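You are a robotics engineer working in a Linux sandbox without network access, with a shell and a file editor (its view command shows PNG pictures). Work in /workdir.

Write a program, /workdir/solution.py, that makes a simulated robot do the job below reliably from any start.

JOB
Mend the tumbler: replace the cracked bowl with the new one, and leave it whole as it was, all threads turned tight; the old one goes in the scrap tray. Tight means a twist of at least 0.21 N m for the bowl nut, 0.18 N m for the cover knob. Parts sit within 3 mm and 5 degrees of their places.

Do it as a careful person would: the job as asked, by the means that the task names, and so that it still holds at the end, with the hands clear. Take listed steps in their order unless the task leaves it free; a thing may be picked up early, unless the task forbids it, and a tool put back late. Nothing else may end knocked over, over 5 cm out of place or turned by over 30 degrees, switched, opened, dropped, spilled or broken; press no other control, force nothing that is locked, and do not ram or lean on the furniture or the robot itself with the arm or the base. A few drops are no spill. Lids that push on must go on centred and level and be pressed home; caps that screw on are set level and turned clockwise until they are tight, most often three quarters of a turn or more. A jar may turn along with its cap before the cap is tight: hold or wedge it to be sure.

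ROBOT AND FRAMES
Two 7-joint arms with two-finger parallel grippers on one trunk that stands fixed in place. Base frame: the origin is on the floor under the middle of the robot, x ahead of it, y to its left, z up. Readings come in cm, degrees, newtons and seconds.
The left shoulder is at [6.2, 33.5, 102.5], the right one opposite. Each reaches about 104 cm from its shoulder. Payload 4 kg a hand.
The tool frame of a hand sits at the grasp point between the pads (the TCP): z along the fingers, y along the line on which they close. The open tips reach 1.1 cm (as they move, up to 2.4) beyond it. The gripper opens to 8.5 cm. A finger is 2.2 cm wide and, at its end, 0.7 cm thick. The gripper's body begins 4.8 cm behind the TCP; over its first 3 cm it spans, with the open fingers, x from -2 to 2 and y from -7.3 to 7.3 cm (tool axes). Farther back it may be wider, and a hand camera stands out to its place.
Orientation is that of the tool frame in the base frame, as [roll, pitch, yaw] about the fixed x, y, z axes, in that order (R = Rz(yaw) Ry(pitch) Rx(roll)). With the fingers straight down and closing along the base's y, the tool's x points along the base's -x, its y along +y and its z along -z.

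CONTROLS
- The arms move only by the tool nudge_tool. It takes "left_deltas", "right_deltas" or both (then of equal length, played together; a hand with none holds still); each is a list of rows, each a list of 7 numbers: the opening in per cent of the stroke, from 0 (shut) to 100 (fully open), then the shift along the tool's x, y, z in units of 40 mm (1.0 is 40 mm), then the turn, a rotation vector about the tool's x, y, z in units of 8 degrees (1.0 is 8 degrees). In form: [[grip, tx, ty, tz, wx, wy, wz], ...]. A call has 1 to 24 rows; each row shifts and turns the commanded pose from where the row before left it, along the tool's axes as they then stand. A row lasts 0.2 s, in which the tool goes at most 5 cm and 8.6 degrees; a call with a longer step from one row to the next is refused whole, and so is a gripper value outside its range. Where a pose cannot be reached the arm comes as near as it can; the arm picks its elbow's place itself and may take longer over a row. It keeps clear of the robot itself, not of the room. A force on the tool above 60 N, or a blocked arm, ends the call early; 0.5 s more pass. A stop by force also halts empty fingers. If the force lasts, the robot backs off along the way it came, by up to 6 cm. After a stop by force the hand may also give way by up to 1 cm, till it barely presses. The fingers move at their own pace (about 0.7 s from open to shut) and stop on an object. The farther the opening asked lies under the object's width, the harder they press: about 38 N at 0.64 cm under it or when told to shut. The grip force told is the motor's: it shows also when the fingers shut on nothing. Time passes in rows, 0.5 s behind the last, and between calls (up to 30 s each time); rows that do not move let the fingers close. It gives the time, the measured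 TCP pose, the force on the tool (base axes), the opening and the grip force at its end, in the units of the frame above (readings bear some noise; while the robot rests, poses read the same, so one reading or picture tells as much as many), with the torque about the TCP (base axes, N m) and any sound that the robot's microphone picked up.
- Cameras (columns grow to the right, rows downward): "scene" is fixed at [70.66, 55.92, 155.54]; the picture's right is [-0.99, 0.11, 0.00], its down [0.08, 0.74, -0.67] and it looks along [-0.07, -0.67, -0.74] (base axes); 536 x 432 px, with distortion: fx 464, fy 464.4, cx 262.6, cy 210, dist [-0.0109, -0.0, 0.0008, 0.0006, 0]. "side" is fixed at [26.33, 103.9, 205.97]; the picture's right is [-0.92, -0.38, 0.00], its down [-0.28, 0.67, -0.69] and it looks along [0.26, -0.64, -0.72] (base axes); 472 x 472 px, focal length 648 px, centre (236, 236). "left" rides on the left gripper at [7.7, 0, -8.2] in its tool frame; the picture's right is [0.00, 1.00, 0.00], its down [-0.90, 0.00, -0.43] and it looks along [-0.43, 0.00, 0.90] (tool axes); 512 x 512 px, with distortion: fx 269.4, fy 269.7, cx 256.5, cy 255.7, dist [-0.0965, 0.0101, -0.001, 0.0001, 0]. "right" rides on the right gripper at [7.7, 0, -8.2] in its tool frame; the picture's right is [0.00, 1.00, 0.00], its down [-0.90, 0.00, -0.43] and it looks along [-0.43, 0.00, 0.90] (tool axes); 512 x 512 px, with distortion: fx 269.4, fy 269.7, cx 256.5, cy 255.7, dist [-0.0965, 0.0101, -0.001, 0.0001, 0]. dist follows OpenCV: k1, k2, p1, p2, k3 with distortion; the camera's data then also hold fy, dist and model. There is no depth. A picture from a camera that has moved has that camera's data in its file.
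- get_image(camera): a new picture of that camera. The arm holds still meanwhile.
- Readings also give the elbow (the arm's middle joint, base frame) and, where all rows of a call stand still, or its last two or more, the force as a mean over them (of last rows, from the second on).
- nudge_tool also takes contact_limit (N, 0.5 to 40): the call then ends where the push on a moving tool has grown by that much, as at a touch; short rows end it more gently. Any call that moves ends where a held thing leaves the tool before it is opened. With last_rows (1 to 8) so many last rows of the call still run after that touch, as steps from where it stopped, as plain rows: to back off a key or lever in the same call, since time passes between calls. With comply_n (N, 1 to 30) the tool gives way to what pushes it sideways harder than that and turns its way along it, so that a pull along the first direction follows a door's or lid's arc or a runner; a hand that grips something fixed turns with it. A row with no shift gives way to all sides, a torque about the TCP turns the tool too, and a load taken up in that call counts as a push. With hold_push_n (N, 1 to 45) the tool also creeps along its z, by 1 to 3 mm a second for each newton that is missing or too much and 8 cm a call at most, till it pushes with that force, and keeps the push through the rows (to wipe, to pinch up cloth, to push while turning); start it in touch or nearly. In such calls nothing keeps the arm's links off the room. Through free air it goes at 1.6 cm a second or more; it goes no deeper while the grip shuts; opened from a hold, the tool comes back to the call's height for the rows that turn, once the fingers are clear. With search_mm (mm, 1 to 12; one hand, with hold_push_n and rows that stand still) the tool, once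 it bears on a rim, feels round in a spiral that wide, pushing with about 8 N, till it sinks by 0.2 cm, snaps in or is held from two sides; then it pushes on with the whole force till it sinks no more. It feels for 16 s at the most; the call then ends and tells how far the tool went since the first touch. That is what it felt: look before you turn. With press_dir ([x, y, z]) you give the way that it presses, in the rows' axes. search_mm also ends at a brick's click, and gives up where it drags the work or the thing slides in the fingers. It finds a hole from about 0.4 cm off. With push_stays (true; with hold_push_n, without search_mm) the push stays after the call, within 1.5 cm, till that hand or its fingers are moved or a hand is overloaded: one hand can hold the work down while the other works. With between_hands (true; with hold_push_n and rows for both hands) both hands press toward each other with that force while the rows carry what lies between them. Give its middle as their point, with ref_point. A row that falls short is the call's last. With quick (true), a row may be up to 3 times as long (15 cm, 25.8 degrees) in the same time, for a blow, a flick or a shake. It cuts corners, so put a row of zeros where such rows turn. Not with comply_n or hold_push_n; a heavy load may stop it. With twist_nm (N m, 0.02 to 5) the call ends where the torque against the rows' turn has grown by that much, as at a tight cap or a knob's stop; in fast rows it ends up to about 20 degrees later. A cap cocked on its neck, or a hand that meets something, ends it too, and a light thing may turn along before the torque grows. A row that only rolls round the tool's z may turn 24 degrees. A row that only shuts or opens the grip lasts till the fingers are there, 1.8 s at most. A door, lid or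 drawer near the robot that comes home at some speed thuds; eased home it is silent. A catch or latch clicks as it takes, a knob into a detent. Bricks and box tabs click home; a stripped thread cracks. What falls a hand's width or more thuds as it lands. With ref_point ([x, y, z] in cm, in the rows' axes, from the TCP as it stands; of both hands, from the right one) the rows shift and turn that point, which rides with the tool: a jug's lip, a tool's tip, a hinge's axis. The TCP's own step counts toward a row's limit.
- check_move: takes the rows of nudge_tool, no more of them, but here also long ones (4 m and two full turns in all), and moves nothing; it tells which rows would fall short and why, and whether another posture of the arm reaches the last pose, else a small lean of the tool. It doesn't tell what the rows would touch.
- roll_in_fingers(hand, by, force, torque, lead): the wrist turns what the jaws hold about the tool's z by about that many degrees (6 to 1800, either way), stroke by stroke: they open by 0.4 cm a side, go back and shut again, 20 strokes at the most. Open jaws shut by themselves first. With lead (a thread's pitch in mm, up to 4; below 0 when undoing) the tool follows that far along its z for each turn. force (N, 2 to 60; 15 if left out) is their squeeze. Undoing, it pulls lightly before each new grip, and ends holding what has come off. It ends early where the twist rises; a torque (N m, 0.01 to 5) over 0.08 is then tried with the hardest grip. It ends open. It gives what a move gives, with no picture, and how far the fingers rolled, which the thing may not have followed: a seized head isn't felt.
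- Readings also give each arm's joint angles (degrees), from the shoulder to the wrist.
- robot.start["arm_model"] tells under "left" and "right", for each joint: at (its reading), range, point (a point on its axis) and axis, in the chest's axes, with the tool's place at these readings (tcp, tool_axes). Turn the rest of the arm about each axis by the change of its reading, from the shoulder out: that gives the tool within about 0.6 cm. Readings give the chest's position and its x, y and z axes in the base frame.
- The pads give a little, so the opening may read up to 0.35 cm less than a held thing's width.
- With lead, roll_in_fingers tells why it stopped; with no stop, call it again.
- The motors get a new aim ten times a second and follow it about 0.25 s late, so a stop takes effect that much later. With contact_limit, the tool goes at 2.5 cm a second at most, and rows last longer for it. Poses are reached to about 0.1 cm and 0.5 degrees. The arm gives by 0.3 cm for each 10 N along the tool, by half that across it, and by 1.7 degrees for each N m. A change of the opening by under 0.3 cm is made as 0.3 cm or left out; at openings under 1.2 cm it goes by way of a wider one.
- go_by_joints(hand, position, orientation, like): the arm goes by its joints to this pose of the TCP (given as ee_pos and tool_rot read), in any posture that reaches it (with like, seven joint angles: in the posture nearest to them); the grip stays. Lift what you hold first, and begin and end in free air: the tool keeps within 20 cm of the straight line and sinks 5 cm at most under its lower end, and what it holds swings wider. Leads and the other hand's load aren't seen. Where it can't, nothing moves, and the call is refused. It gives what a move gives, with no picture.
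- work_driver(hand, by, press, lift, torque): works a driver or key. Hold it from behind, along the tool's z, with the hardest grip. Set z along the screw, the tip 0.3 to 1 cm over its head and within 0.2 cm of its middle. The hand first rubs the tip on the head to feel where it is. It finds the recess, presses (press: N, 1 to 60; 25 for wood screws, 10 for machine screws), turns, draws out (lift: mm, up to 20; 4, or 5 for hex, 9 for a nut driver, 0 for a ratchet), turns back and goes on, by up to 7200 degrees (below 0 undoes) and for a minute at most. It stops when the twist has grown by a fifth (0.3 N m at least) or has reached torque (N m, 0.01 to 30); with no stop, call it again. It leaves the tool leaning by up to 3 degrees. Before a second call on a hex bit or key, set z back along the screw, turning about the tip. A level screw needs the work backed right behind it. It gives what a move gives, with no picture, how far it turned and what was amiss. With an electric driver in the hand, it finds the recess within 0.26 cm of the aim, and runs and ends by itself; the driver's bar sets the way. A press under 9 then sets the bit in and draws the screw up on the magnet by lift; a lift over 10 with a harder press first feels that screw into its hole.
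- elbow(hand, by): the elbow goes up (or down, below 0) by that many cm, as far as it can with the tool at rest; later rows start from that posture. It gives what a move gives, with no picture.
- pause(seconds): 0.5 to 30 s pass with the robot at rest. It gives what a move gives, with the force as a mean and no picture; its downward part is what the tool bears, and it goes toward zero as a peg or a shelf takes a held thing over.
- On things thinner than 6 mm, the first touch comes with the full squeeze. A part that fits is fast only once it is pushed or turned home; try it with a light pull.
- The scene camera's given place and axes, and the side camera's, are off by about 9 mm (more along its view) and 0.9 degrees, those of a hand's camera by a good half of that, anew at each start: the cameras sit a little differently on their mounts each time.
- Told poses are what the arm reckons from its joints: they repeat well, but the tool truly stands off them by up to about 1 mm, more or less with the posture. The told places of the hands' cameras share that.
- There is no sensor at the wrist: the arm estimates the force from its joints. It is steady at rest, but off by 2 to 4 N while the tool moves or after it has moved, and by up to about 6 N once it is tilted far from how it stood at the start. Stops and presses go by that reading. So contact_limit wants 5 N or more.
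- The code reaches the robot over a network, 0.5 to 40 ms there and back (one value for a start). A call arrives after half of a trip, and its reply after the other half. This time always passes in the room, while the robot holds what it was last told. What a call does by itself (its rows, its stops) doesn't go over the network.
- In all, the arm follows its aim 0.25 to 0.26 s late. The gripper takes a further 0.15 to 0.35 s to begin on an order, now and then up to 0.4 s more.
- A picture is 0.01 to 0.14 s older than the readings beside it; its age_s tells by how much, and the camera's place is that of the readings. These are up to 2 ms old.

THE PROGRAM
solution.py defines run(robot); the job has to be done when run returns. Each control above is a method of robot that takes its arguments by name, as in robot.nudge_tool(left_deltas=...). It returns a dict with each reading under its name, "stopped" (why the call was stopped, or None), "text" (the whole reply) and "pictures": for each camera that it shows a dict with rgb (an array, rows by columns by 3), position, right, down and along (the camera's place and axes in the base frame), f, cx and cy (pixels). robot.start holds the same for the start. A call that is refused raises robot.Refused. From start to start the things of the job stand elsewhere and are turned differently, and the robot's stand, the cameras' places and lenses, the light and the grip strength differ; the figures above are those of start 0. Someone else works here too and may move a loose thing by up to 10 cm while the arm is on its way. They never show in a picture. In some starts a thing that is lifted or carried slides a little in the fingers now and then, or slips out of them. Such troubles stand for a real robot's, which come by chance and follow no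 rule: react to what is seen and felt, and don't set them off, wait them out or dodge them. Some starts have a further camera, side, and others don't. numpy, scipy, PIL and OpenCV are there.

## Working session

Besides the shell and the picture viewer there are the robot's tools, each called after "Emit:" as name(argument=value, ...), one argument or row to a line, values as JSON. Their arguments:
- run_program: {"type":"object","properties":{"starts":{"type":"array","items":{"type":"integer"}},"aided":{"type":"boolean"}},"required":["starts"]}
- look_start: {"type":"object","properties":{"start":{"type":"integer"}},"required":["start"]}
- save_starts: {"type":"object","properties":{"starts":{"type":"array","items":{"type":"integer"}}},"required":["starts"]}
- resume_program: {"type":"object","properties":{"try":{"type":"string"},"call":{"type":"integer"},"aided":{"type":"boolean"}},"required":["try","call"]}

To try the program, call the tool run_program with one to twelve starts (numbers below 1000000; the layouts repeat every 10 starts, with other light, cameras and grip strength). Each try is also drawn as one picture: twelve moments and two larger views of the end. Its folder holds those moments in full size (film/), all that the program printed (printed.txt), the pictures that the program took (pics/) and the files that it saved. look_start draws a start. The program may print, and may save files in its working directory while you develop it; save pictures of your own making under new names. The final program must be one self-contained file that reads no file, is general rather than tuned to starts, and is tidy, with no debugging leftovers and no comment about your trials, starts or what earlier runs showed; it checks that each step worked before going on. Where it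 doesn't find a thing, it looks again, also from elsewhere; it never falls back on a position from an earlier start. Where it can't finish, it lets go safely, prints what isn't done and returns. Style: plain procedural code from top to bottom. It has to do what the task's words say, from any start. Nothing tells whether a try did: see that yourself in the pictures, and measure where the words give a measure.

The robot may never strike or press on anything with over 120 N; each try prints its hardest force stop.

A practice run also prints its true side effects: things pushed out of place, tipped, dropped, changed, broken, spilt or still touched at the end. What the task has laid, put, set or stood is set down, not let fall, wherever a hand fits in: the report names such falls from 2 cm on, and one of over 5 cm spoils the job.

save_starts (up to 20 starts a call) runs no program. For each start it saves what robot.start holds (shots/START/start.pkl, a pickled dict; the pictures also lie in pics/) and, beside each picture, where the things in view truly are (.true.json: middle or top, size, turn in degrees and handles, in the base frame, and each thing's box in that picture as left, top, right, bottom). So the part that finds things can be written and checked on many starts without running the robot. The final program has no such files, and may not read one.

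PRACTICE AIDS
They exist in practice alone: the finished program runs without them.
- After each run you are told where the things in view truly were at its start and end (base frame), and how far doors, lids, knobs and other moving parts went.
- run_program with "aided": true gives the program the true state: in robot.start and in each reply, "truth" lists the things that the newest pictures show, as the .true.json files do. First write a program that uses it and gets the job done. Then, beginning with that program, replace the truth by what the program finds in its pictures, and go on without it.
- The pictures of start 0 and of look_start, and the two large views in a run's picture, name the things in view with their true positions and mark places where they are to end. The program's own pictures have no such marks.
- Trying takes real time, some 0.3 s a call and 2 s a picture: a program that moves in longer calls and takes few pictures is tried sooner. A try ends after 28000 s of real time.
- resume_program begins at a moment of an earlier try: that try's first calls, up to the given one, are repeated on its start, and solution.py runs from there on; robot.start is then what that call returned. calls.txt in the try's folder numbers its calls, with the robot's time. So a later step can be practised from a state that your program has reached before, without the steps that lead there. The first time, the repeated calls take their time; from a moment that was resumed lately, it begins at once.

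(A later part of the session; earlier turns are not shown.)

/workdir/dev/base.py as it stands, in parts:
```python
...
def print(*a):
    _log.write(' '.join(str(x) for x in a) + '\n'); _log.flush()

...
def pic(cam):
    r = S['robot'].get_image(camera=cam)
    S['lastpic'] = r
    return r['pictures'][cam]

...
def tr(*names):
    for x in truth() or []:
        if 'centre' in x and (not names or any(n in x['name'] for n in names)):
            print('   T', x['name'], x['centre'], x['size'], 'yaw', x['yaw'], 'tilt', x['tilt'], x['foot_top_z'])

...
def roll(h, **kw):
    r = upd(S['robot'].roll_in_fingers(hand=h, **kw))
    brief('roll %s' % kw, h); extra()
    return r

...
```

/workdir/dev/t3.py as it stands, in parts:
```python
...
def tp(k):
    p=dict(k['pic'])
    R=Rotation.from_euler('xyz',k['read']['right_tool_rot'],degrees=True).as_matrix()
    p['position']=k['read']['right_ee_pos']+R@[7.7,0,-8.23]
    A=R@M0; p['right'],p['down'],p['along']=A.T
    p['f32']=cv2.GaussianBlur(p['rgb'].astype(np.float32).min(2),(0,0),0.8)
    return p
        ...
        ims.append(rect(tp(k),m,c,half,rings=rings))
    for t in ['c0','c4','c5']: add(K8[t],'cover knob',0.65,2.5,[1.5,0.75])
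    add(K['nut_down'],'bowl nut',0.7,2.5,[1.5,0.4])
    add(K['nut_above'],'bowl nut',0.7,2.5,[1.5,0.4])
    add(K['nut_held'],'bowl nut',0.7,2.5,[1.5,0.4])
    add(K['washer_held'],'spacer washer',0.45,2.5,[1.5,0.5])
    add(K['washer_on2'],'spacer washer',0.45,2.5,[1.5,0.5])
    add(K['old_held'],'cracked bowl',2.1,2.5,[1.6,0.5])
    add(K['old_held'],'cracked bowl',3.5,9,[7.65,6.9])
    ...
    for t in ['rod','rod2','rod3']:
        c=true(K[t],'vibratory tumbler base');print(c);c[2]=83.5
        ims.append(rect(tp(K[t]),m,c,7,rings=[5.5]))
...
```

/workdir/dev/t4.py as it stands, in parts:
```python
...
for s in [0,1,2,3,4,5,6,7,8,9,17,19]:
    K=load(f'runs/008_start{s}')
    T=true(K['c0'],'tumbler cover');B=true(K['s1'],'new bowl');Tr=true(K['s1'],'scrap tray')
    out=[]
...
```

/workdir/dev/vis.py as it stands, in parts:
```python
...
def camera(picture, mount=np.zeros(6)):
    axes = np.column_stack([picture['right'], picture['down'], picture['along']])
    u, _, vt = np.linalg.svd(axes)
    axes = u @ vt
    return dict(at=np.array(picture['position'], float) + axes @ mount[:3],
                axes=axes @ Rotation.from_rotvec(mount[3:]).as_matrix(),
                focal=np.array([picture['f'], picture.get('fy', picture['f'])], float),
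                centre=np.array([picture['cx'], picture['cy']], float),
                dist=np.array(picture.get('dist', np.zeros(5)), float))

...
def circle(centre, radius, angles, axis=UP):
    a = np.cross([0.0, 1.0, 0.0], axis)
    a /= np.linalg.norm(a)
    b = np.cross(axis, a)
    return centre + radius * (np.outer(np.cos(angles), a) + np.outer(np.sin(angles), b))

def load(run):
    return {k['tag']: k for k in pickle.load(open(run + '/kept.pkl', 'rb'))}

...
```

View /workdir/v/a.png

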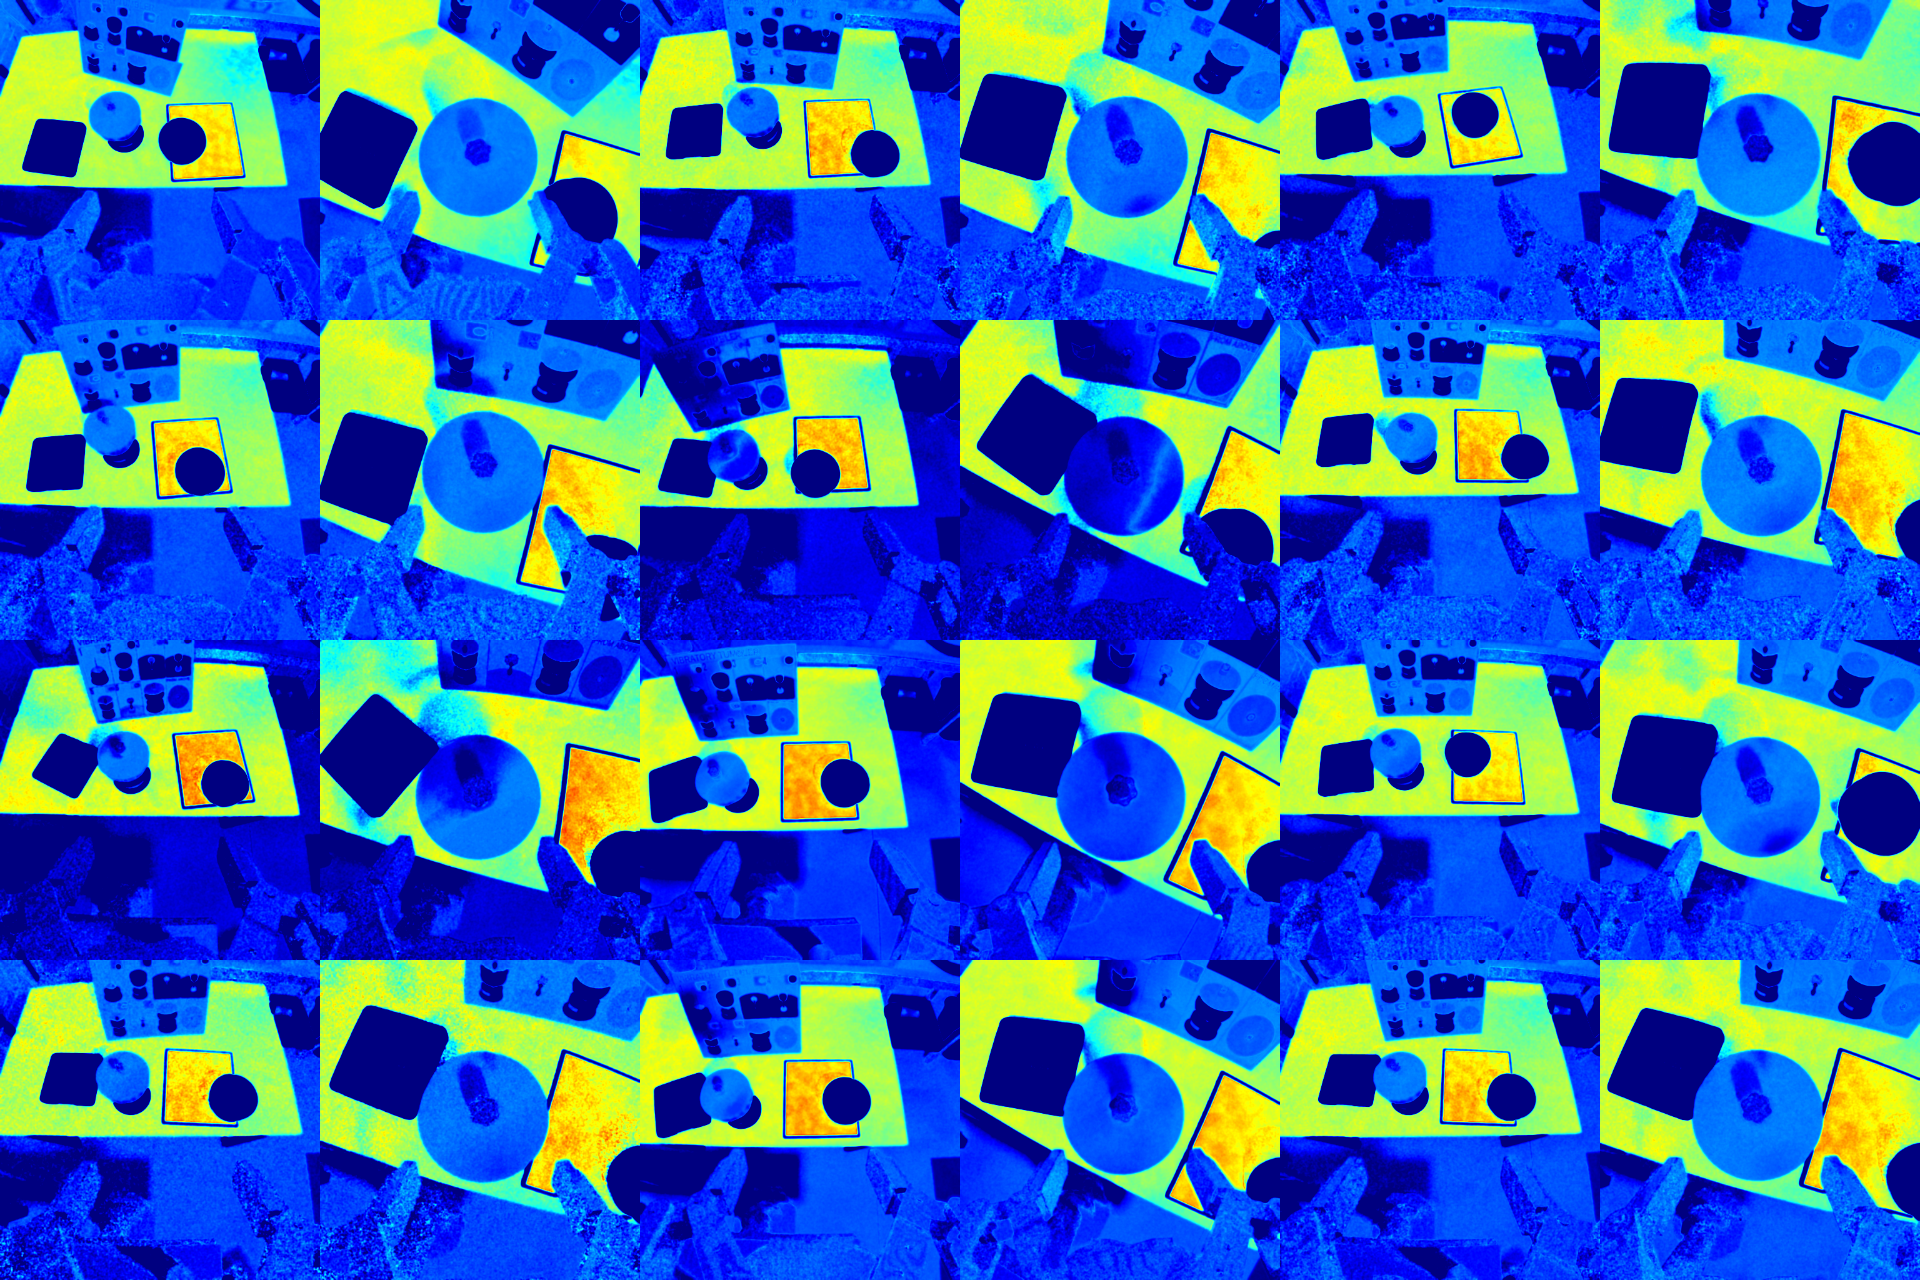

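```bash
cd /workdir; cat > dev/p1_head.py <<'E'
"""Mend the tumbler with the right hand: strip it, swap the bowl, and build it up again.

Lengths are in cm and angles in degrees. The place of a part is the middle of its underside.
"""
from types import SimpleNamespace

import cv2
import numpy as np
from scipy.optimize import least_squares
from scipy.spatial.transform import Rotation

UP = np.array([0.0, 0.0, 1.0])

# The arm: its wrist must stay within ARM_SPAN of the shoulder.
SHOULDER = np.array([6.2, -33.5, 102.5])
ARM_SPAN = 72.5
HAND_LENGTH = 31.0
FINGERTIP = 2.3
OPEN, AJAR, SHUT = 55, 45, 20
# Balls that enclose the open hand and its camera: x, y, z in the tool frame, and radius.
HAND_BALLS = np.array([[0, 2.9, 1.2, 1.1], [0, -2.9, 1.2, 1.1], [0, 4.6, -3.5, 2.2], [0, -4.6, -3.5, 2.2],
                       [7.7, 0, -8.2, 3.0], [0, 0, -9, 4.5], [0, 0, -18, 5.5]])

# The bench and the tumbler. Heights other than the table's own count from the table.
TABLE_HEIGHT = 74.0
BOARD_TOP = 0.9
TRAY_SIDE, TRAY_FLOOR, TRAY_TOP = 21.0, 0.4, 2.6
ROD_TOP = 20.6
THREAD_LENGTH = 0.48
THREAD_PITCH = 0.075
STROKE = 300.0

# rings: circles to look for (radius, height on the camera's side, height on the far side);
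# seat: height of its place on the tumbler; grip: height of the pads on it; tilt: lean of the
# hand that takes it; twist: what it is tightened to, in N m, with a margin for the arm's reading.
BOWL = dict(rings=[(7.72, 7.0, 7.0), (6.95, 7.0, 7.0), (1.58, 5.6, 5.6), (0.45, 5.6, 5.6)],
            height=7.0, seat=9.5, grip=4.5, tilt=25)
PARTS = {
    'base': dict(rings=[(5.55, 9.5, 9.5)], height=ROD_TOP, seat=0.0, colour='grey'),
    'old bowl': dict(BOWL, colour='grey'),
    'new bowl': dict(BOWL, colour='blue'),
    'washer': dict(rings=[(1.5, 0.9, 0.9), (0.52, 0.9, 0.9)], height=0.9, seat=15.1, grip=1.15, tilt=0,
                   colour='grey'),
    'nut': dict(rings=[(1.48, 1.4, 1.4), (0.44, 1.4, 1.4)], height=1.4, seat=16.0, grip=1.15, tilt=0,
                colour='brass', twist=0.31),
    'cover': dict(rings=[(7.8, 0.85, 0.85), (0.33, 3.6, 3.6)], height=3.6, seat=15.9, grip=3.7, tilt=8,
                  colour='grey'),
    'knob': dict(rings=[(1.47, 0.0, 1.55)], lobes=0.115, height=1.75, seat=19.5, grip=1.15, tilt=0,
                 colour='grey', twist=0.28),
}

# A pose is a place, the lean of the part's axis towards x and y, and the turn of its lobes.
# These say how far a fit may take each of the six from its guess.
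AT_KNOWN_HEIGHT = np.array([5, 5, 0.002, 0.0002, 0.0002, 1])
AT_ANY_HEIGHT = np.array([5, 5, 2, 0.0002, 0.0002, 1])
AT_ANY_LEAN = np.array([5, 5, 2, 0.3, 0.3, 1])

# The part of the bench that is mapped.
CELL = 0.2
BENCH = np.stack(np.meshgrid(np.arange(38, 104, CELL), np.arange(-92, 46, CELL), indexing='ij'), -1)

job = SimpleNamespace()


class Setback(Exception):
    """A step went wrong and has to be begun again."""


def radius(name):
    return PARTS[name]['rings'][0][0]


def at_height(point, z):
    return np.array([point[0], point[1], z])


def apart(a, b):
    """Level distance between points."""
    return np.linalg.norm(a[..., :2] - b[..., :2], axis=-1)


E
cat > dev/p2_vision.py <<'E'
# ---------------------------------------------------------------- pictures

def view_of(picture):
    return dict(rgb=cv2.GaussianBlur(picture['rgb'].astype(np.float32), (0, 0), 0.7),
                at=np.array(picture['position'], float),
                axes=np.column_stack([picture['right'], picture['down'], picture['along']]),
                focal=np.array([picture['f'], picture.get('fy', picture['f'])]),
                centre=np.array([picture['cx'], picture['cy']]),
                dist=picture.get('dist', np.zeros(5)))


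def mounted(view, mount):
    """The view of the right hand's camera, if that sits on the hand as mount says."""
    tcp, tool, _ = view['hand']
    return dict(view, at=tcp + tool @ mount[:3], axes=tool @ Rotation.from_rotvec(mount[3:]).as_matrix())


def look(camera='right'):
    view = view_of(job.robot.get_image(camera=camera)['pictures'][camera])
    if camera == 'right':
        view = mounted(dict(view, hand=(*tool_pose(), job.reading['right_width'])), job.mount)
    return view


def project(view, points):
    local = (points - view['at']) @ view['axes']
    depth = np.maximum(local[..., 2], 1e-3)
    x, y = local[..., 0] / depth, local[..., 1] / depth
    k1, k2, p1, p2, k3 = view['dist']
    r2 = np.minimum(x * x + y * y, 4.0)
    gain = 1 + r2 * (k1 + r2 * (k2 + r2 * k3))
    bent = np.stack([x * gain + 2 * p1 * x * y + p2 * (r2 + 2 * x * x),
                     y * gain + p1 * (r2 + 2 * y * y) + 2 * p2 * x * y], -1)
    return bent * view['focal'] + view['centre']


def sample(view, pixels):
    """Colours at a table of pixel positions."""
    return cv2.remap(view['rgb'], pixels.astype(np.float32), None, cv2.INTER_LINEAR,
                     borderMode=cv2.BORDER_REPLICATE)


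def in_sight(view, points):
    """Which points lie inside the picture and are not hidden by the camera's own gripper."""
    pixels = project(view, points)
    seen = np.all((pixels > 3) & (pixels < np.array(view['rgb'].shape[1::-1]) - 4), -1)
    if 'hand' in view:
        tcp, tool, width = view['hand']
        eye = (view['at'] - tcp) @ tool
        rays = (points - view['at']) @ tool
        for x, end in ((2.0, -2.0), (1.1, 2.4), (0.0, 2.4), (-1.1, 2.4), (-2.0, -2.0)):
            share = (x - eye[0]) / np.minimum(rays[..., 0], -1e-6)
            out = np.abs(eye[1] + share * rays[..., 1]) - width / 2
            z = eye[2] + share * rays[..., 2]
            finger = (z < end) & (out > -0.1) & (out < 1.2 + 0.9 * (2.4 - z))
            seen &= (share > 1) | ~(finger | (z < -3.2))
    return seen


def colour_map(view, z):
    """Masks by colour of the bench as it would look from above if all of it stood at height z."""
    points = np.dstack([BENCH, np.full(BENCH.shape[:2], z)])
    seen = in_sight(view, points)
    smooth = cv2.GaussianBlur(sample(view, project(view, points)), (0, 0), 0.7)
    red, green, blue = np.moveaxis(np.log(smooth + 12), -1, 0)
    warmth, greenness = red - blue, green - (red + blue) / 2
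    muted = np.abs(warmth - 0.03) < 0.3
    masks = dict(green=muted & (greenness > 0.07), grey=muted & (greenness <= 0.07), blue=warmth < -0.45,
                 red=(red - green > 0.55) & (green - blue < 0.35), brass=(warmth > 0.33) & (red - green < 0.4))
    return dict({colour: mask & seen for colour, mask in masks.items()}, seen=seen)


def share_within(mask, kernel):
    return cv2.filter2D(mask.astype(np.float32), -1, (kernel / kernel.sum()).astype(np.float32),
                        borderType=cv2.BORDER_CONSTANT)


def patches(view, name, z):
    """Places at height z where the picture has a round patch of the part's size and colour, best first."""
    size = radius(name)
    mask = colour_map(view, z + PARTS[name]['rings'][0][2])[PARTS[name]['colour']]
    steps = CELL * np.arange(-int(1.3 * size / CELL) - 4, int(1.3 * size / CELL) + 5)
    distance = np.hypot(*np.meshgrid(steps, steps))
    score = share_within(mask, distance < size) - share_within(mask, (distance > size) & (distance < steps[-1]))
    found = []
    while len(found) < 6 and score.max() > 0.3:
        best = BENCH[np.unravel_index(np.argmax(score), score.shape)]
        found.append(at_height(best, z))
        score[apart(BENCH, best) < 1.5 * size] = 0
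    return found


def find_tray(view):
    """The middle of the red tray's floor, or None. What hides a part of the tray counts neither way."""
    masks = colour_map(view, job.table + TRAY_TOP - 0.5)
    steps = CELL * np.arange(-90, 91)
    x, y = np.meshgrid(steps, steps, indexing='ij')
    best, place = 0.3, None
    for turn in np.radians(np.arange(0, 90, 4)):
        out = np.maximum(np.abs(x * np.cos(turn) + y * np.sin(turn)), np.abs(y * np.cos(turn) - x * np.sin(turn)))
        square = out < TRAY_SIDE / 2
        score = share_within(masks['red'], square) - share_within(masks['green'], square)
        if score.max() > best:
            best = score.max()
            place = at_height(BENCH[np.unravel_index(np.argmax(score), score.shape)], job.table + TRAY_FLOOR)
    return place


# ---------------------------------------------------------------- fitting a part's circles to a picture

def upright(place):
    return np.r_[place, 0.0, 0.0, 0.0]


def ring_points(view, name, pose):
    """Points round each circle of the part as this view shows it."""
    frame = Rotation.from_rotvec([-pose[4], pose[3], 0]).as_matrix()
    eye = (view['at'] - pose[:3]) @ frame
    rings = []
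    for size, near, far in PARTS[name]['rings']:
        angle = np.linspace(0, 2 * np.pi, int(45 * np.sqrt(size)), endpoint=False)
        spokes = np.column_stack([np.cos(angle), np.sin(angle)])
        length = size + PARTS[name].get('lobes', 0) * np.cos(6 * angle - pose[5])
        height = far + (near - far) * np.clip((spokes @ eye[:2] - size) * 2 + 0.5, 0, 1)
        rings.append(pose[:3] + np.column_stack([spokes * length[:, None], height]) @ frame.T)
    return rings


def outline(view, name, pose):
    """The points of the part's circles, their outward directions in the picture, and which are in sight."""
    rings = ring_points(view, name, pose)
    along = np.vstack([project(view, np.roll(ring, -1, 0)) - project(view, np.roll(ring, 1, 0)) for ring in rings])
    normals = np.column_stack([-along[:, 1], along[:, 0]]) / (np.linalg.norm(along, axis=1)[:, None] + 1e-9)
    points = np.vstack(rings)
    return points, normals, in_sight(view, points)


def contrast(view, pixels, step):
    return np.linalg.norm(sample(view, pixels + step) - sample(view, pixels - step), axis=-1)


def edge_likeness(view, pixels, normals):
    """Near 1 where the picture has an edge that lies across the normal."""
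    across, along = contrast(view, pixels, normals), contrast(view, pixels, normals[:, ::-1] * [1, -1])
    return (across - along) / (across + along + 5)


def support(view, name, pose):
    """How much of the part's outline the picture bears out, from 0 to 1."""
    points, normals, seen = outline(view, name, pose)
    likeness = edge_likeness(view, project(view, points)[None], normals)[0]
    return np.sum(seen & (likeness > 0.3)) / max(seen.sum(), 0.4 * len(seen))


def scan(view, name, pose, span):
    """The pose, shifted by up to span each way, whose outline best meets the edges in the picture."""
    step = 1.2 * np.linalg.norm(view['at'] - pose[:3]) / view['focal'][0]
    steps = np.linspace(-span, span, 2 * min(int(span / step), 25) + 3)
    shifts = np.stack(np.meshgrid(steps, steps, [0.0]), -1).reshape(-1, 3)
    best, found = -np.inf, pose
    for phase in np.arange(6) * np.pi / 3 if 'lobes' in PARTS[name] else [0.0]:
        points, normals, seen = outline(view, name, np.r_[pose[:5], phase])
        score = edge_likeness(view, project(view, points + shifts[:, None]), normals) @ seen
        if score.max() > best:
            best, found = score.max(), np.r_[pose[:3] + shifts[np.argmax(score)], pose[3:5], phase]
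    return found


def nearest_edges(view, name, pose, reach):
    """The strongest edge within reach pixels of each outline point: its pixel, normal and weight."""
    points, normals, seen = outline(view, name, pose)
    steps = np.arange(-reach - 0.5, reach + 0.6, 0.5)
    pixels = project(view, points)
    slope = contrast(view, pixels[:, None] + steps[:, None] * normals[:, None], 0.7 * normals[:, None])
    peak = np.argmax(slope[:, 1:-1], 1) + 1
    before, top, after = (slope[np.arange(len(peak)), peak + k] for k in (-1, 0, 1))
    offset = steps[peak] + 0.25 * np.clip((before - after) / np.minimum(before - 2 * top + after, -1e-6), -1, 1)
    edges = pixels + offset[:, None] * normals
    crisp = (top >= np.maximum(before, after)) & (edge_likeness(view, edges[None], normals)[0] > 0.25)
    return edges, normals, (seen & crisp) * top / (top + 8)


def misfit(view, name, pose, edges):
    pixels, normals, weights = edges
    return weights * np.sum((project(view, np.vstack(ring_points(view, name, pose))) - pixels) * normals, 1)


def fit(views, name, guess, leeway, reaches=(3, 1.5)):
    """The pose near the guess that best suits the edges in all the views."""
    pose = guess
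    for reach in reaches:
        edges = [nearest_edges(view, name, pose, reach) for view in views]
        pose = least_squares(
            lambda p: np.concatenate([misfit(v, name, p, e) for v, e in zip(views, edges)]
                                     + [0.3 * (p - guess) / leeway]),
            pose, loss='soft_l1', f_scale=reach / 5, x_scale=np.minimum(leeway, 1), max_nfev=25).x
    return pose


def match(view, name, place, span, leeway=AT_KNOWN_HEIGHT):
    """The pose of the part if the view shows it within span of this place, else None."""
    pose = fit([view], name, scan(view, name, upright(place), span), leeway)
    return pose if support(view, name, pose) > 0.55 else None


def calibrate(views, pose):
    """Where the camera truly sits on the hand, and where the cover is, from views of it all round."""
    told = np.r_[job.mount, pose[:3]]
    leeway = np.array([0.5, 0.5, 0.8, 0.009, 0.009, 0.009, 5, 5, 0.02])
    values = told
    for reach in (30, 12, 4, 2):
        edges = [nearest_edges(mounted(view, values[:6]), 'cover', upright(values[6:]), reach) for view in views]
        values = least_squares(
            lambda p: np.concatenate([misfit(mounted(v, p[:6]), 'cover', upright(p[6:]), e)
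                                      for v, e in zip(views, edges)] + [0.3 * (p - told) / leeway]),
            values, loss='cauchy', f_scale=max(0.5, reach / 8), x_scale=np.minimum(leeway, 1), max_nfev=40).x
    return values[:6], values[6:]


E
cat > dev/off.py <<'E'
import pickle,time,sys
exec(open('dev/p1_head.py').read()); exec(open('dev/p2_vision.py').read())
np.set_printoptions(precision=3, suppress=True, linewidth=200)
job.table=74.0
def load(run): return {k['tag']: k for k in pickle.load(open(run + '/kept.pkl', 'rb'))}
NAMES={'base':'vibratory tumbler base','old bowl':'cracked bowl','new bowl':'new bowl','washer':'spacer washer','nut':'bowl nut','cover':'tumbler cover','knob':'cover knob','tray':'scrap tray'}
def true(k,name):
    for x in k['truth']:
        if x['name']==NAMES[name]:
            return np.array(x['top'],float) if 'top' in x else np.r_[x['centre'][:2],x['foot_top_z'][0]]
M0=np.r_[7.7,0,-8.23,Rotation.from_euler('zyx',[90,-25.5,0],degrees=True).as_rotvec()]
def V(k,mount):
    r=k['read']
    return mounted(dict(view_of(k['pic']),hand=(np.array(r['right_ee_pos']),Rotation.from_euler('xyz',r['right_tool_rot'],degrees=True).as_matrix(),r['right_width'])),mount)
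def draw(view,name,pose,half=None,sc=3):
    im=view['rgb'][...,::-1].clip(0,255); im=(255*(im/255)**0.7).astype(np.uint8)
    pts,n,seen=outline(view,name,pose); px=project(view,pts)
    like=edge_likeness(view,px[None],n)[0]
    c=(px.max(0)+px.min(0))/2; half=half or (px.max(0)-px.min(0)).max()*0.75
    s=200/half
    A=np.array([[s,0,200-s*c[0]],[0,s,200-s*c[1]]])
    out=cv2.warpAffine(im,A,(400,400),flags=cv2.INTER_CUBIC)
    for p,se,l in zip(px,seen,like):
        q=A@np.r_[p,1]
        cv2.circle(out,(int(round(q[0])),int(round(q[1]))),1,(255,0,0) if not se else (0,255,0) if l>0.3 else (0,0,255),-1)
    return out
def sheet(ims,cols,name='v/a.png'):
    ims=list(ims)+[np.zeros_like(ims[0])]*(-len(ims)%cols)
    cv2.imwrite(name,np.vstack([np.hstack(ims[i:i+cols]) for i in range(0,len(ims),cols)]))
E
cat > dev/t5.py <<'E'
exec(open('dev/off.py').read())
for s in [0,1,2,3,4,5,6,7,8,9,17,19]:
    K=load(f'runs/008_start{s}'); job.mount=M0
    t0=time.time()
    s1=V(K['s1'],M0); T=true(K['s1'],'cover')
    P=patches(s1,'cover',89.9)
    ms=[match(s1,'cover',p,2.0,AT_ANY_HEIGHT) for p in P]
    t1=time.time()
    pose=[m for m in ms if m is not None][0]
    views=[V(K[t],M0) for t in ['s1','c0','c1','c2','c3','c4']]
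    mount,c=calibrate(views,upright(at_height(pose,89.9)))
    t2=time.time()
    views=[mounted(v,mount) for v in views]
    print(s,len(P),[m is not None for m in ms],(pose[:3]-T).round(1),'m',(mount-M0)[:3].round(2),np.degrees(mount-M0)[3:].round(2),'c',(c-T).round(2),'sup',[round(support(v,'cover',upright(c)),2) for v in views],'t %.1f %.1f'%(t1-t0,t2-t1))
    B=true(K['s1'],'new bowl'); P=patches(views[0],'new bowl',74.9); m=match(views[0],'new bowl',P[0],2.0,AT_ANY_HEIGHT)
    t3=time.time()
    tray=find_tray(views[0]); t4=time.time();tl=find_tray(view_of(K['left']['pic']))
    kn=[match(V(K[t],mount),'knob',c+[0,0,3.6],0.6) for t in ['c0','c1','c2','c3','c4','c5']]
    print('    bowl',len(P),(P[0]-B).round(1),None if m is None else (m[:3]-B).round(2),'tray',(tray-true(K['s1'],'tray')).round(1),None if tl is None else (tl-true(K['s1'],'tray')).round(1),'%.1f'%(t4-t3),'knob',[None if k is None else (k[:2]-c[:2]).round(2).tolist() for k in kn])
E
python3 dev/t5.py
```

```text
0 6 [True, False, False, False, False, False] [-0.   0.3 -0.3] m [ 0.43  0.35 -0.65] [-0.15  0.08 -0.24] c [ 0.03 -0.04  0.05] sup [np.float64(0.86), np.float64(0.83), np.float64(0.73), np.float64(0.83), np.float64(0.86), np.float64(0.85)] t 1.2 0.9
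    bowl 1 [-0.3 -0.1  0. ] [-0.26  0.07  0.85] tray [ 0.1 -0.2  0. ] [-0.1 -0.4  0. ] 2.8 knob [[0.0, -0.01], [0.08, 0.05], [0.01, -0.02], [-0.03, 0.01], [-0.01, 0.0], [0.0, 0.04]]
1 6 [True, False, False, False, False, False] [-0.5 -0.5  0.2] m [ 0.31 -0.77  0.06] [-0.29  0.13  0.45] c [-0.03  0.06  0.01] sup [np.float64(0.87), np.float64(0.83), np.float64(0.73), np.float64(0.83), np.float64(0.87), np.float64(0.84)] t 0.9 0.9
    bowl 1 [0.  0.2 0. ] [-0.09  0.38  0.81] tray [0.2 0.  0. ] [-0.2  0.4  0. ] 2.7 knob [[0.01, -0.01], [0.07, -0.01], [0.01, -0.0], [-0.01, 0.01], [-0.0, 0.04], [0.0, 0.04]]
2 6 [True, False, False, False, False, False] [-0.2  0.3  0.7] m [-0.25  0.18 -0.01] [-0.07  0.33 -0.08] c [-0.02  0.09  0.15] sup [np.float64(0.93), np.float64(0.84), np.float64(0.76), np.float64(0.82), np.float64(0.83), np.float64(0.87)] t 0.9 0.8
    bowl 1 [-0.9  0.3  0. ] [-0.51  0.25  0.99] tray [ 0.3 -0.1  0. ] [-1.9  0.1  0. ] 2.5 knob [[-0.0, -0.01], [0.15, -0.02], [0.0, 0.0], [0.02, 0.01], [0.02, -0.04], [0.01, -0.04]]
3 6 [True, False, False, False, False, False] [ 0.2 -0.5  0.7] m [-0.41 -0.26 -0.21] [ 0.04  0.05 -0.03] c [ 0.08 -0.04  0.13] sup [np.float64(0.84), np.float64(0.84), np.float64(0.66), np.float64(0.82), np.float64(0.84), np.float64(0.85)] t 0.8 0.7
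    bowl 1 [0.  0.4 0. ] [-0.26  0.22  1.01] tray [0.5 0.  0. ] [0.1 0.4 0. ] 2.5 knob [[0.0, 0.02], [0.04, -0.04], [-0.03, -0.0], [0.03, 0.03], [0.0, -0.03], [0.02, -0.04]]
4 6 [True, False, False, False, False, False] [-0.2 -0.7 -0.1] m [ 0.49 -0.4  -0.42] [-0.19 -0.21  0.28] c [0.01 0.03 0.05] sup [np.float64(0.87), np.float64(0.84), np.float64(0.7), np.float64(0.83), np.float64(0.85), np.float64(0.88)] t 0.9 1.0
    bowl 1 [0.1 0.1 0. ] [-0.19  0.14  0.82] tray [0.2 0.2 0. ] [-0.4 -0.8  0. ] 2.6 knob [[-0.01, -0.01], [0.04, -0.01], [0.01, -0.02], [0.02, 0.02], [0.02, -0.04], [0.0, -0.02]]
5 6 [True, False, False, False, False, False] [-0.2  0.1 -0. ] m [-0.05  0.01 -0.34] [0.12 0.33 0.39] c [ 0.   -0.03  0.1 ] sup [np.float64(0.86), np.float64(0.84), np.float64(0.73), np.float64(0.83), np.float64(0.83), np.float64(0.86)] t 0.9 0.8
    bowl 1 [-0.1  0.3  0. ] [-0.31  0.44  0.86] tray [ 0.3 -0.1  0. ] [-1.7  1.1  0. ] 2.7 knob [[-0.0, 0.02], [0.13, 0.05], [-0.0, 0.0], [0.01, 0.01], [0.03, 0.02], [0.02, -0.01]]
6 6 [True, False, False, False, False, False] [-0.5 -0.   0.6] m [-0.05  0.38  0.52] [ 0.35 -0.11 -0.21] c [-0.02 -0.02 -0.02] sup [np.float64(0.91), np.float64(0.85), np.float64(0.8), np.float64(0.84), np.float64(0.86), np.float64(0.86)] t 0.9 0.9
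    bowl 1 [0.1 0.2 0. ] [-0.32  0.4   0.78] tray [0.1 0.2 0. ] [ 0.9 -0.2  0. ] 2.6 knob [[0.02, 0.0], [0.03, 0.01], [0.01, 0.02], [-0.01, -0.0], [0.04, 0.03], [0.03, 0.02]]
7 6 [True, False, False, False, False, False] [-1.  -0.2  1.6] m [-0.15 -0.33  1.15] [-0.46  0.3   0.37] c [-0.01  0.05  0.07] sup [np.float64(0.88), np.float64(0.83), np.float64(0.76), np.float64(0.79), np.float64(0.84), np.float64(0.86)] t 0.9 1.0
    bowl 1 [0.  0.3 0. ] [-0.26  0.3   0.75] tray [0.1 0.4 0. ] [0.5 0.6 0. ] 2.6 knob [[0.01, -0.0], [-0.02, 0.01], [0.01, 0.02], [0.01, -0.03], [0.02, -0.02], [0.01, 0.01]]
8 6 [True, False, False, False, False, False] [-0.4 -0.   0.1] m [-0.04 -0.   -0.15] [0.17 0.34 0.26] c [-0.02 -0.06  0.08] sup [np.float64(0.87), np.float64(0.83), np.float64(0.73), np.float64(0.85), np.float64(0.83), np.float64(0.86)] t 0.8 0.8
    bowl 1 [-0.2 -0.1  0. ] [-0.37  0.14  0.85] tray [0.3 0.1 0. ] [-0.5  0.7  0. ] 2.7 knob [[0.01, 0.0], [0.18, -0.09], [0.01, -0.02], [0.01, 0.01], [-0.01, 0.03], [-0.01, 0.01]]
9 6 [True, False, False, False, False, False] [-0.9 -0.4  1.8] m [-0.29 -0.38  1.18] [-0.12  0.09 -0.18] c [-0.02  0.07  0.22] sup [np.float64(0.89), np.float64(0.84), np.float64(0.74), np.float64(0.81), np.float64(0.84), np.float64(0.87)] t 0.9 1.5
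    bowl 1 [-0.2  0.2  0. ] [-0.27  0.42  0.99] tray [0.2 0.2 0. ] [0.6 0.4 0. ] 2.7 knob [[0.0, 0.02], [-0.09, 0.05], [0.0, -0.03], [0.01, 0.0], [-0.01, -0.05], [-0.03, -0.03]]
17 6 [True, False, False, False, False, False] [ 0.2 -0.8  0.5] m [-0.16 -0.36 -0.03] [-0.15 -0.41  0.29] c [ 0.04 -0.03  0.03] sup [np.float64(0.9), np.float64(0.83), np.float64(0.74), np.float64(0.8), np.float64(0.83), np.float64(0.84)] t 0.9 0.9
    bowl 1 [0.  0.3 0. ] [-0.23  0.24  0.78] tray [0.1 0.2 0. ] [-1.5 -0.4  0. ] 2.1 knob [[-0.01, 0.0], [0.22, -0.02], [0.0, 0.0], [-0.02, 0.01], [0.01, 0.0], [0.02, 0.02]]
19 6 [True, False, False, False, False, False] [-0.8  0.5  1.6] m [-0.66  0.49  1.26] [0.11 0.24 0.5 ] c [ 0.02 -0.    0.07] sup [np.float64(0.89), np.float64(0.83), np.float64(0.76), np.float64(0.81), np.float64(0.83), np.float64(0.86)] t 0.6 0.6
    bowl 1 [-0.2  0.4  0. ] [-0.21  0.33  0.92] tray [0.2 0.  0. ] [0.2 0.4 0. ] 2.0 knob [[-0.0, 0.03], [0.01, 0.01], [-0.01, -0.0], [-0.02, 0.01], [0.01, -0.01], [0.03, 0.05]]
```

```bash
cd /workdir; cat > dev/t6.py <<'E'
exec(open('dev/off.py').read())
mounts={}
for s in [0,1,2,3,4,5,6,7,8,9,17,19]:
    K=load(f'runs/008_start{s}'); job.mount=M0
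    T=true(K['s1'],'cover')
    PARTS['cover']['rings']=[(7.8,.85,.85)]
    views=[V(K[t],M0) for t in ['s1','c0','c1','c2','c3','c4','c5']]
    mount,c=calibrate(views,upright(T))
    x=np.r_[mount,c,7.8,0]
    out=[]
    for freer in [1e-4,1]:
      for it in range(2):
        PARTS['cover']['rings']=[(x[9],.85,.85)]
        E=[nearest_edges(mounted(v,x[:6]),'cover',upright(x[6:9]),2) for v in views]
        n=len(E[0][0]); ang=np.linspace(0,2*np.pi,n,endpoint=False)
        def res(p):
            P=p[6:9]+np.c_[p[9]*np.cos(ang),p[9]*np.sin(ang),np.full(n,.85)]
            return np.concatenate([e[2]*(np.sum((project(mounted(v,p[:6]),P)-e[0])*e[1],1)+p[10]) for v,e in zip(views,E)]+[0.3*(p[:6]-M0)/[.5,.5,.8,.009,.009,.009],[(p[9]-7.8)/freer]])
        x=least_squares(res,x,loss='cauchy',f_scale=0.5,x_scale=[1,1,1,.02,.02,.02,1,1,1,1,1]).x
      out.append((x[6:9]-T).round(2).tolist()+x[9:].round(2).tolist()+(x[:3]-M0[:3]).round(2).tolist())
    print(s,out)
    mounts[s]=x[:6]
K=load('runs/007_start0'); m=mounts[0]
def ringfit(name,tags,ring,free_xy=True):
    PARTS['tmp']=dict(rings=[ring])
    x=np.r_[ring[0],ring[1],0,0]
    n=len(ring_points(V(K[tags[0]],m),'tmp',np.zeros(6))[0]); ang=np.linspace(0,2*np.pi,n,endpoint=False)
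    Vs=[V(K[t],m) for t in tags]; Ts=[true(K[t],name) for t in tags]
    E=[nearest_edges(v,'tmp',upright(T),3) for v,T in zip(Vs,Ts)]
    def res(p):
        return np.concatenate([e[2]*np.sum((project(v,T+np.c_[p[2]+p[0]*np.cos(ang),p[3]+p[0]*np.sin(ang),np.full(n,p[1])])-e[0])*e[1],1) for v,T,e in zip(Vs,Ts,E)])
    r=least_squares(res,x,loss='cauchy',f_scale=0.5); print(name,ring,r.x.round(2),np.median(np.abs(r.fun[r.fun!=0])).round(2))
for ring in BOWL['rings'][:3]: ringfit('old bowl',['washer_on','washer_on2','bare','bare1','bare2','bare3'],ring)
for ring in BOWL['rings']: ringfit('old bowl',['old_held','old_down'],ring)
for ring in BOWL['rings']: ringfit('new bowl',['bare','rod','washer_on','rod3','bare1'],ring)
ringfit('base',['rod','rod2'],(5.55,9.5,9.5))
for ring in PARTS['nut']['rings']: ringfit('nut',['nut_down','nut_above','washer_down','washer_above'],ring)
for ring in PARTS['washer']['rings']: ringfit('washer',['washer_on','washer_on2'],ring)
E
python3 dev/t6.py
```

```text
0 [[0.04, -0.03, 0.01, 7.8, 0.27, 0.44, 0.34, -0.66], [0.04, -0.03, 0.01, 7.81, 0.18, 0.45, 0.34, -0.67]]
1 [[-0.03, 0.06, 0.01, 7.8, 0.12, 0.31, -0.78, 0.05], [-0.04, 0.06, 0.02, 7.74, 0.48, 0.27, -0.76, 0.1]]
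2 [[-0.01, 0.1, 0.11, 7.8, 0.39, -0.26, 0.2, -0.02], [-0.01, 0.09, 0.11, 7.78, 0.54, -0.27, 0.2, -0.0]]
3 [[0.09, -0.04, 0.07, 7.8, 0.55, -0.4, -0.24, -0.24], [0.09, -0.04, 0.06, 7.84, 0.31, -0.38, -0.26, -0.26]]
4 [[0.02, 0.03, -0.03, 7.8, 0.51, 0.53, -0.4, -0.42], [0.02, 0.03, -0.02, 7.8, 0.52, 0.52, -0.4, -0.42]]
5 [[0.01, -0.03, 0.06, 7.8, 0.32, -0.04, 0.01, -0.35], [0.01, -0.03, 0.06, 7.8, 0.32, -0.04, 0.01, -0.35]]
6 [[-0.01, -0.02, -0.06, 7.8, 0.26, -0.03, 0.38, 0.53], [-0.01, -0.02, -0.06, 7.75, 0.56, -0.06, 0.39, 0.58]]
7 [[0.0, 0.06, 0.02, 7.8, 0.43, -0.12, -0.33, 1.16], [-0.0, 0.05, 0.02, 7.77, 0.61, -0.14, -0.31, 1.19]]
8 [[-0.02, -0.05, 0.03, 7.8, 0.39, -0.03, -0.01, -0.16], [-0.01, -0.05, 0.03, 7.82, 0.27, -0.02, -0.01, -0.18]]
9 [[-0.01, 0.07, 0.21, 7.8, 0.73, -0.31, -0.38, 1.09], [0.0, 0.08, 0.2, 7.86, 0.34, -0.28, -0.4, 1.04]]
17 [[0.05, -0.03, -0.01, 7.8, 0.33, -0.13, -0.36, -0.02], [0.05, -0.03, -0.01, 7.77, 0.53, -0.15, -0.35, 0.0]]
19 [[0.03, 0.01, 0.03, 7.8, 0.32, -0.64, 0.5, 1.26], [0.02, 0.01, 0.03, 7.79, 0.42, -0.65, 0.5, 1.27]]
old bowl (7.72, 7.0, 7.0) [ 7.82  6.97  0.01 -0.07] 0.15
old bowl (6.95, 7.0, 7.0) [ 7.11  6.98  0.01 -0.06] 0.14
old bowl (1.58, 5.6, 5.6) [ 1.56  5.78  0.08 -0.07] 0.34
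old bowl (7.72, 7.0, 7.0) [7.29 7.68 0.19 0.05] 0.22
old bowl (6.95, 7.0, 7.0) [6.8  7.33 0.09 0.09] 0.12
old bowl (1.58, 5.6, 5.6) [ 1.51  5.97  0.11 -0.05] 0.3
old bowl (0.45, 5.6, 5.6) [ 0.45  5.99  0.09 -0.01] 0.13
new bowl (7.72, 7.0, 7.0) [7.74 7.15 0.17 0.11] 0.13
new bowl (6.95, 7.0, 7.0) [7.   7.26 0.24 0.19] 0.11
new bowl (1.58, 5.6, 5.6) [1.5  6.74 0.63 0.99] 0.16
new bowl (0.45, 5.6, 5.6) [0.36 8.44 1.4  2.47] 0.11
base (5.55, 9.5, 9.5) [ 5.58  9.48  0.05 -0.06] 0.16
nut (1.48, 1.4, 1.4) [ 1.47  1.34 -0.05  0.  ] 0.28
nut (0.44, 1.4, 1.4) [ 0.45  1.36 -0.03 -0.03] 0.27
washer (1.5, 0.9, 0.9) [ 1.46  0.94  0.07 -0.05] 0.19
washer (0.52, 0.9, 0.9) [ 0.52  0.95  0.07 -0.04] 0.18
```

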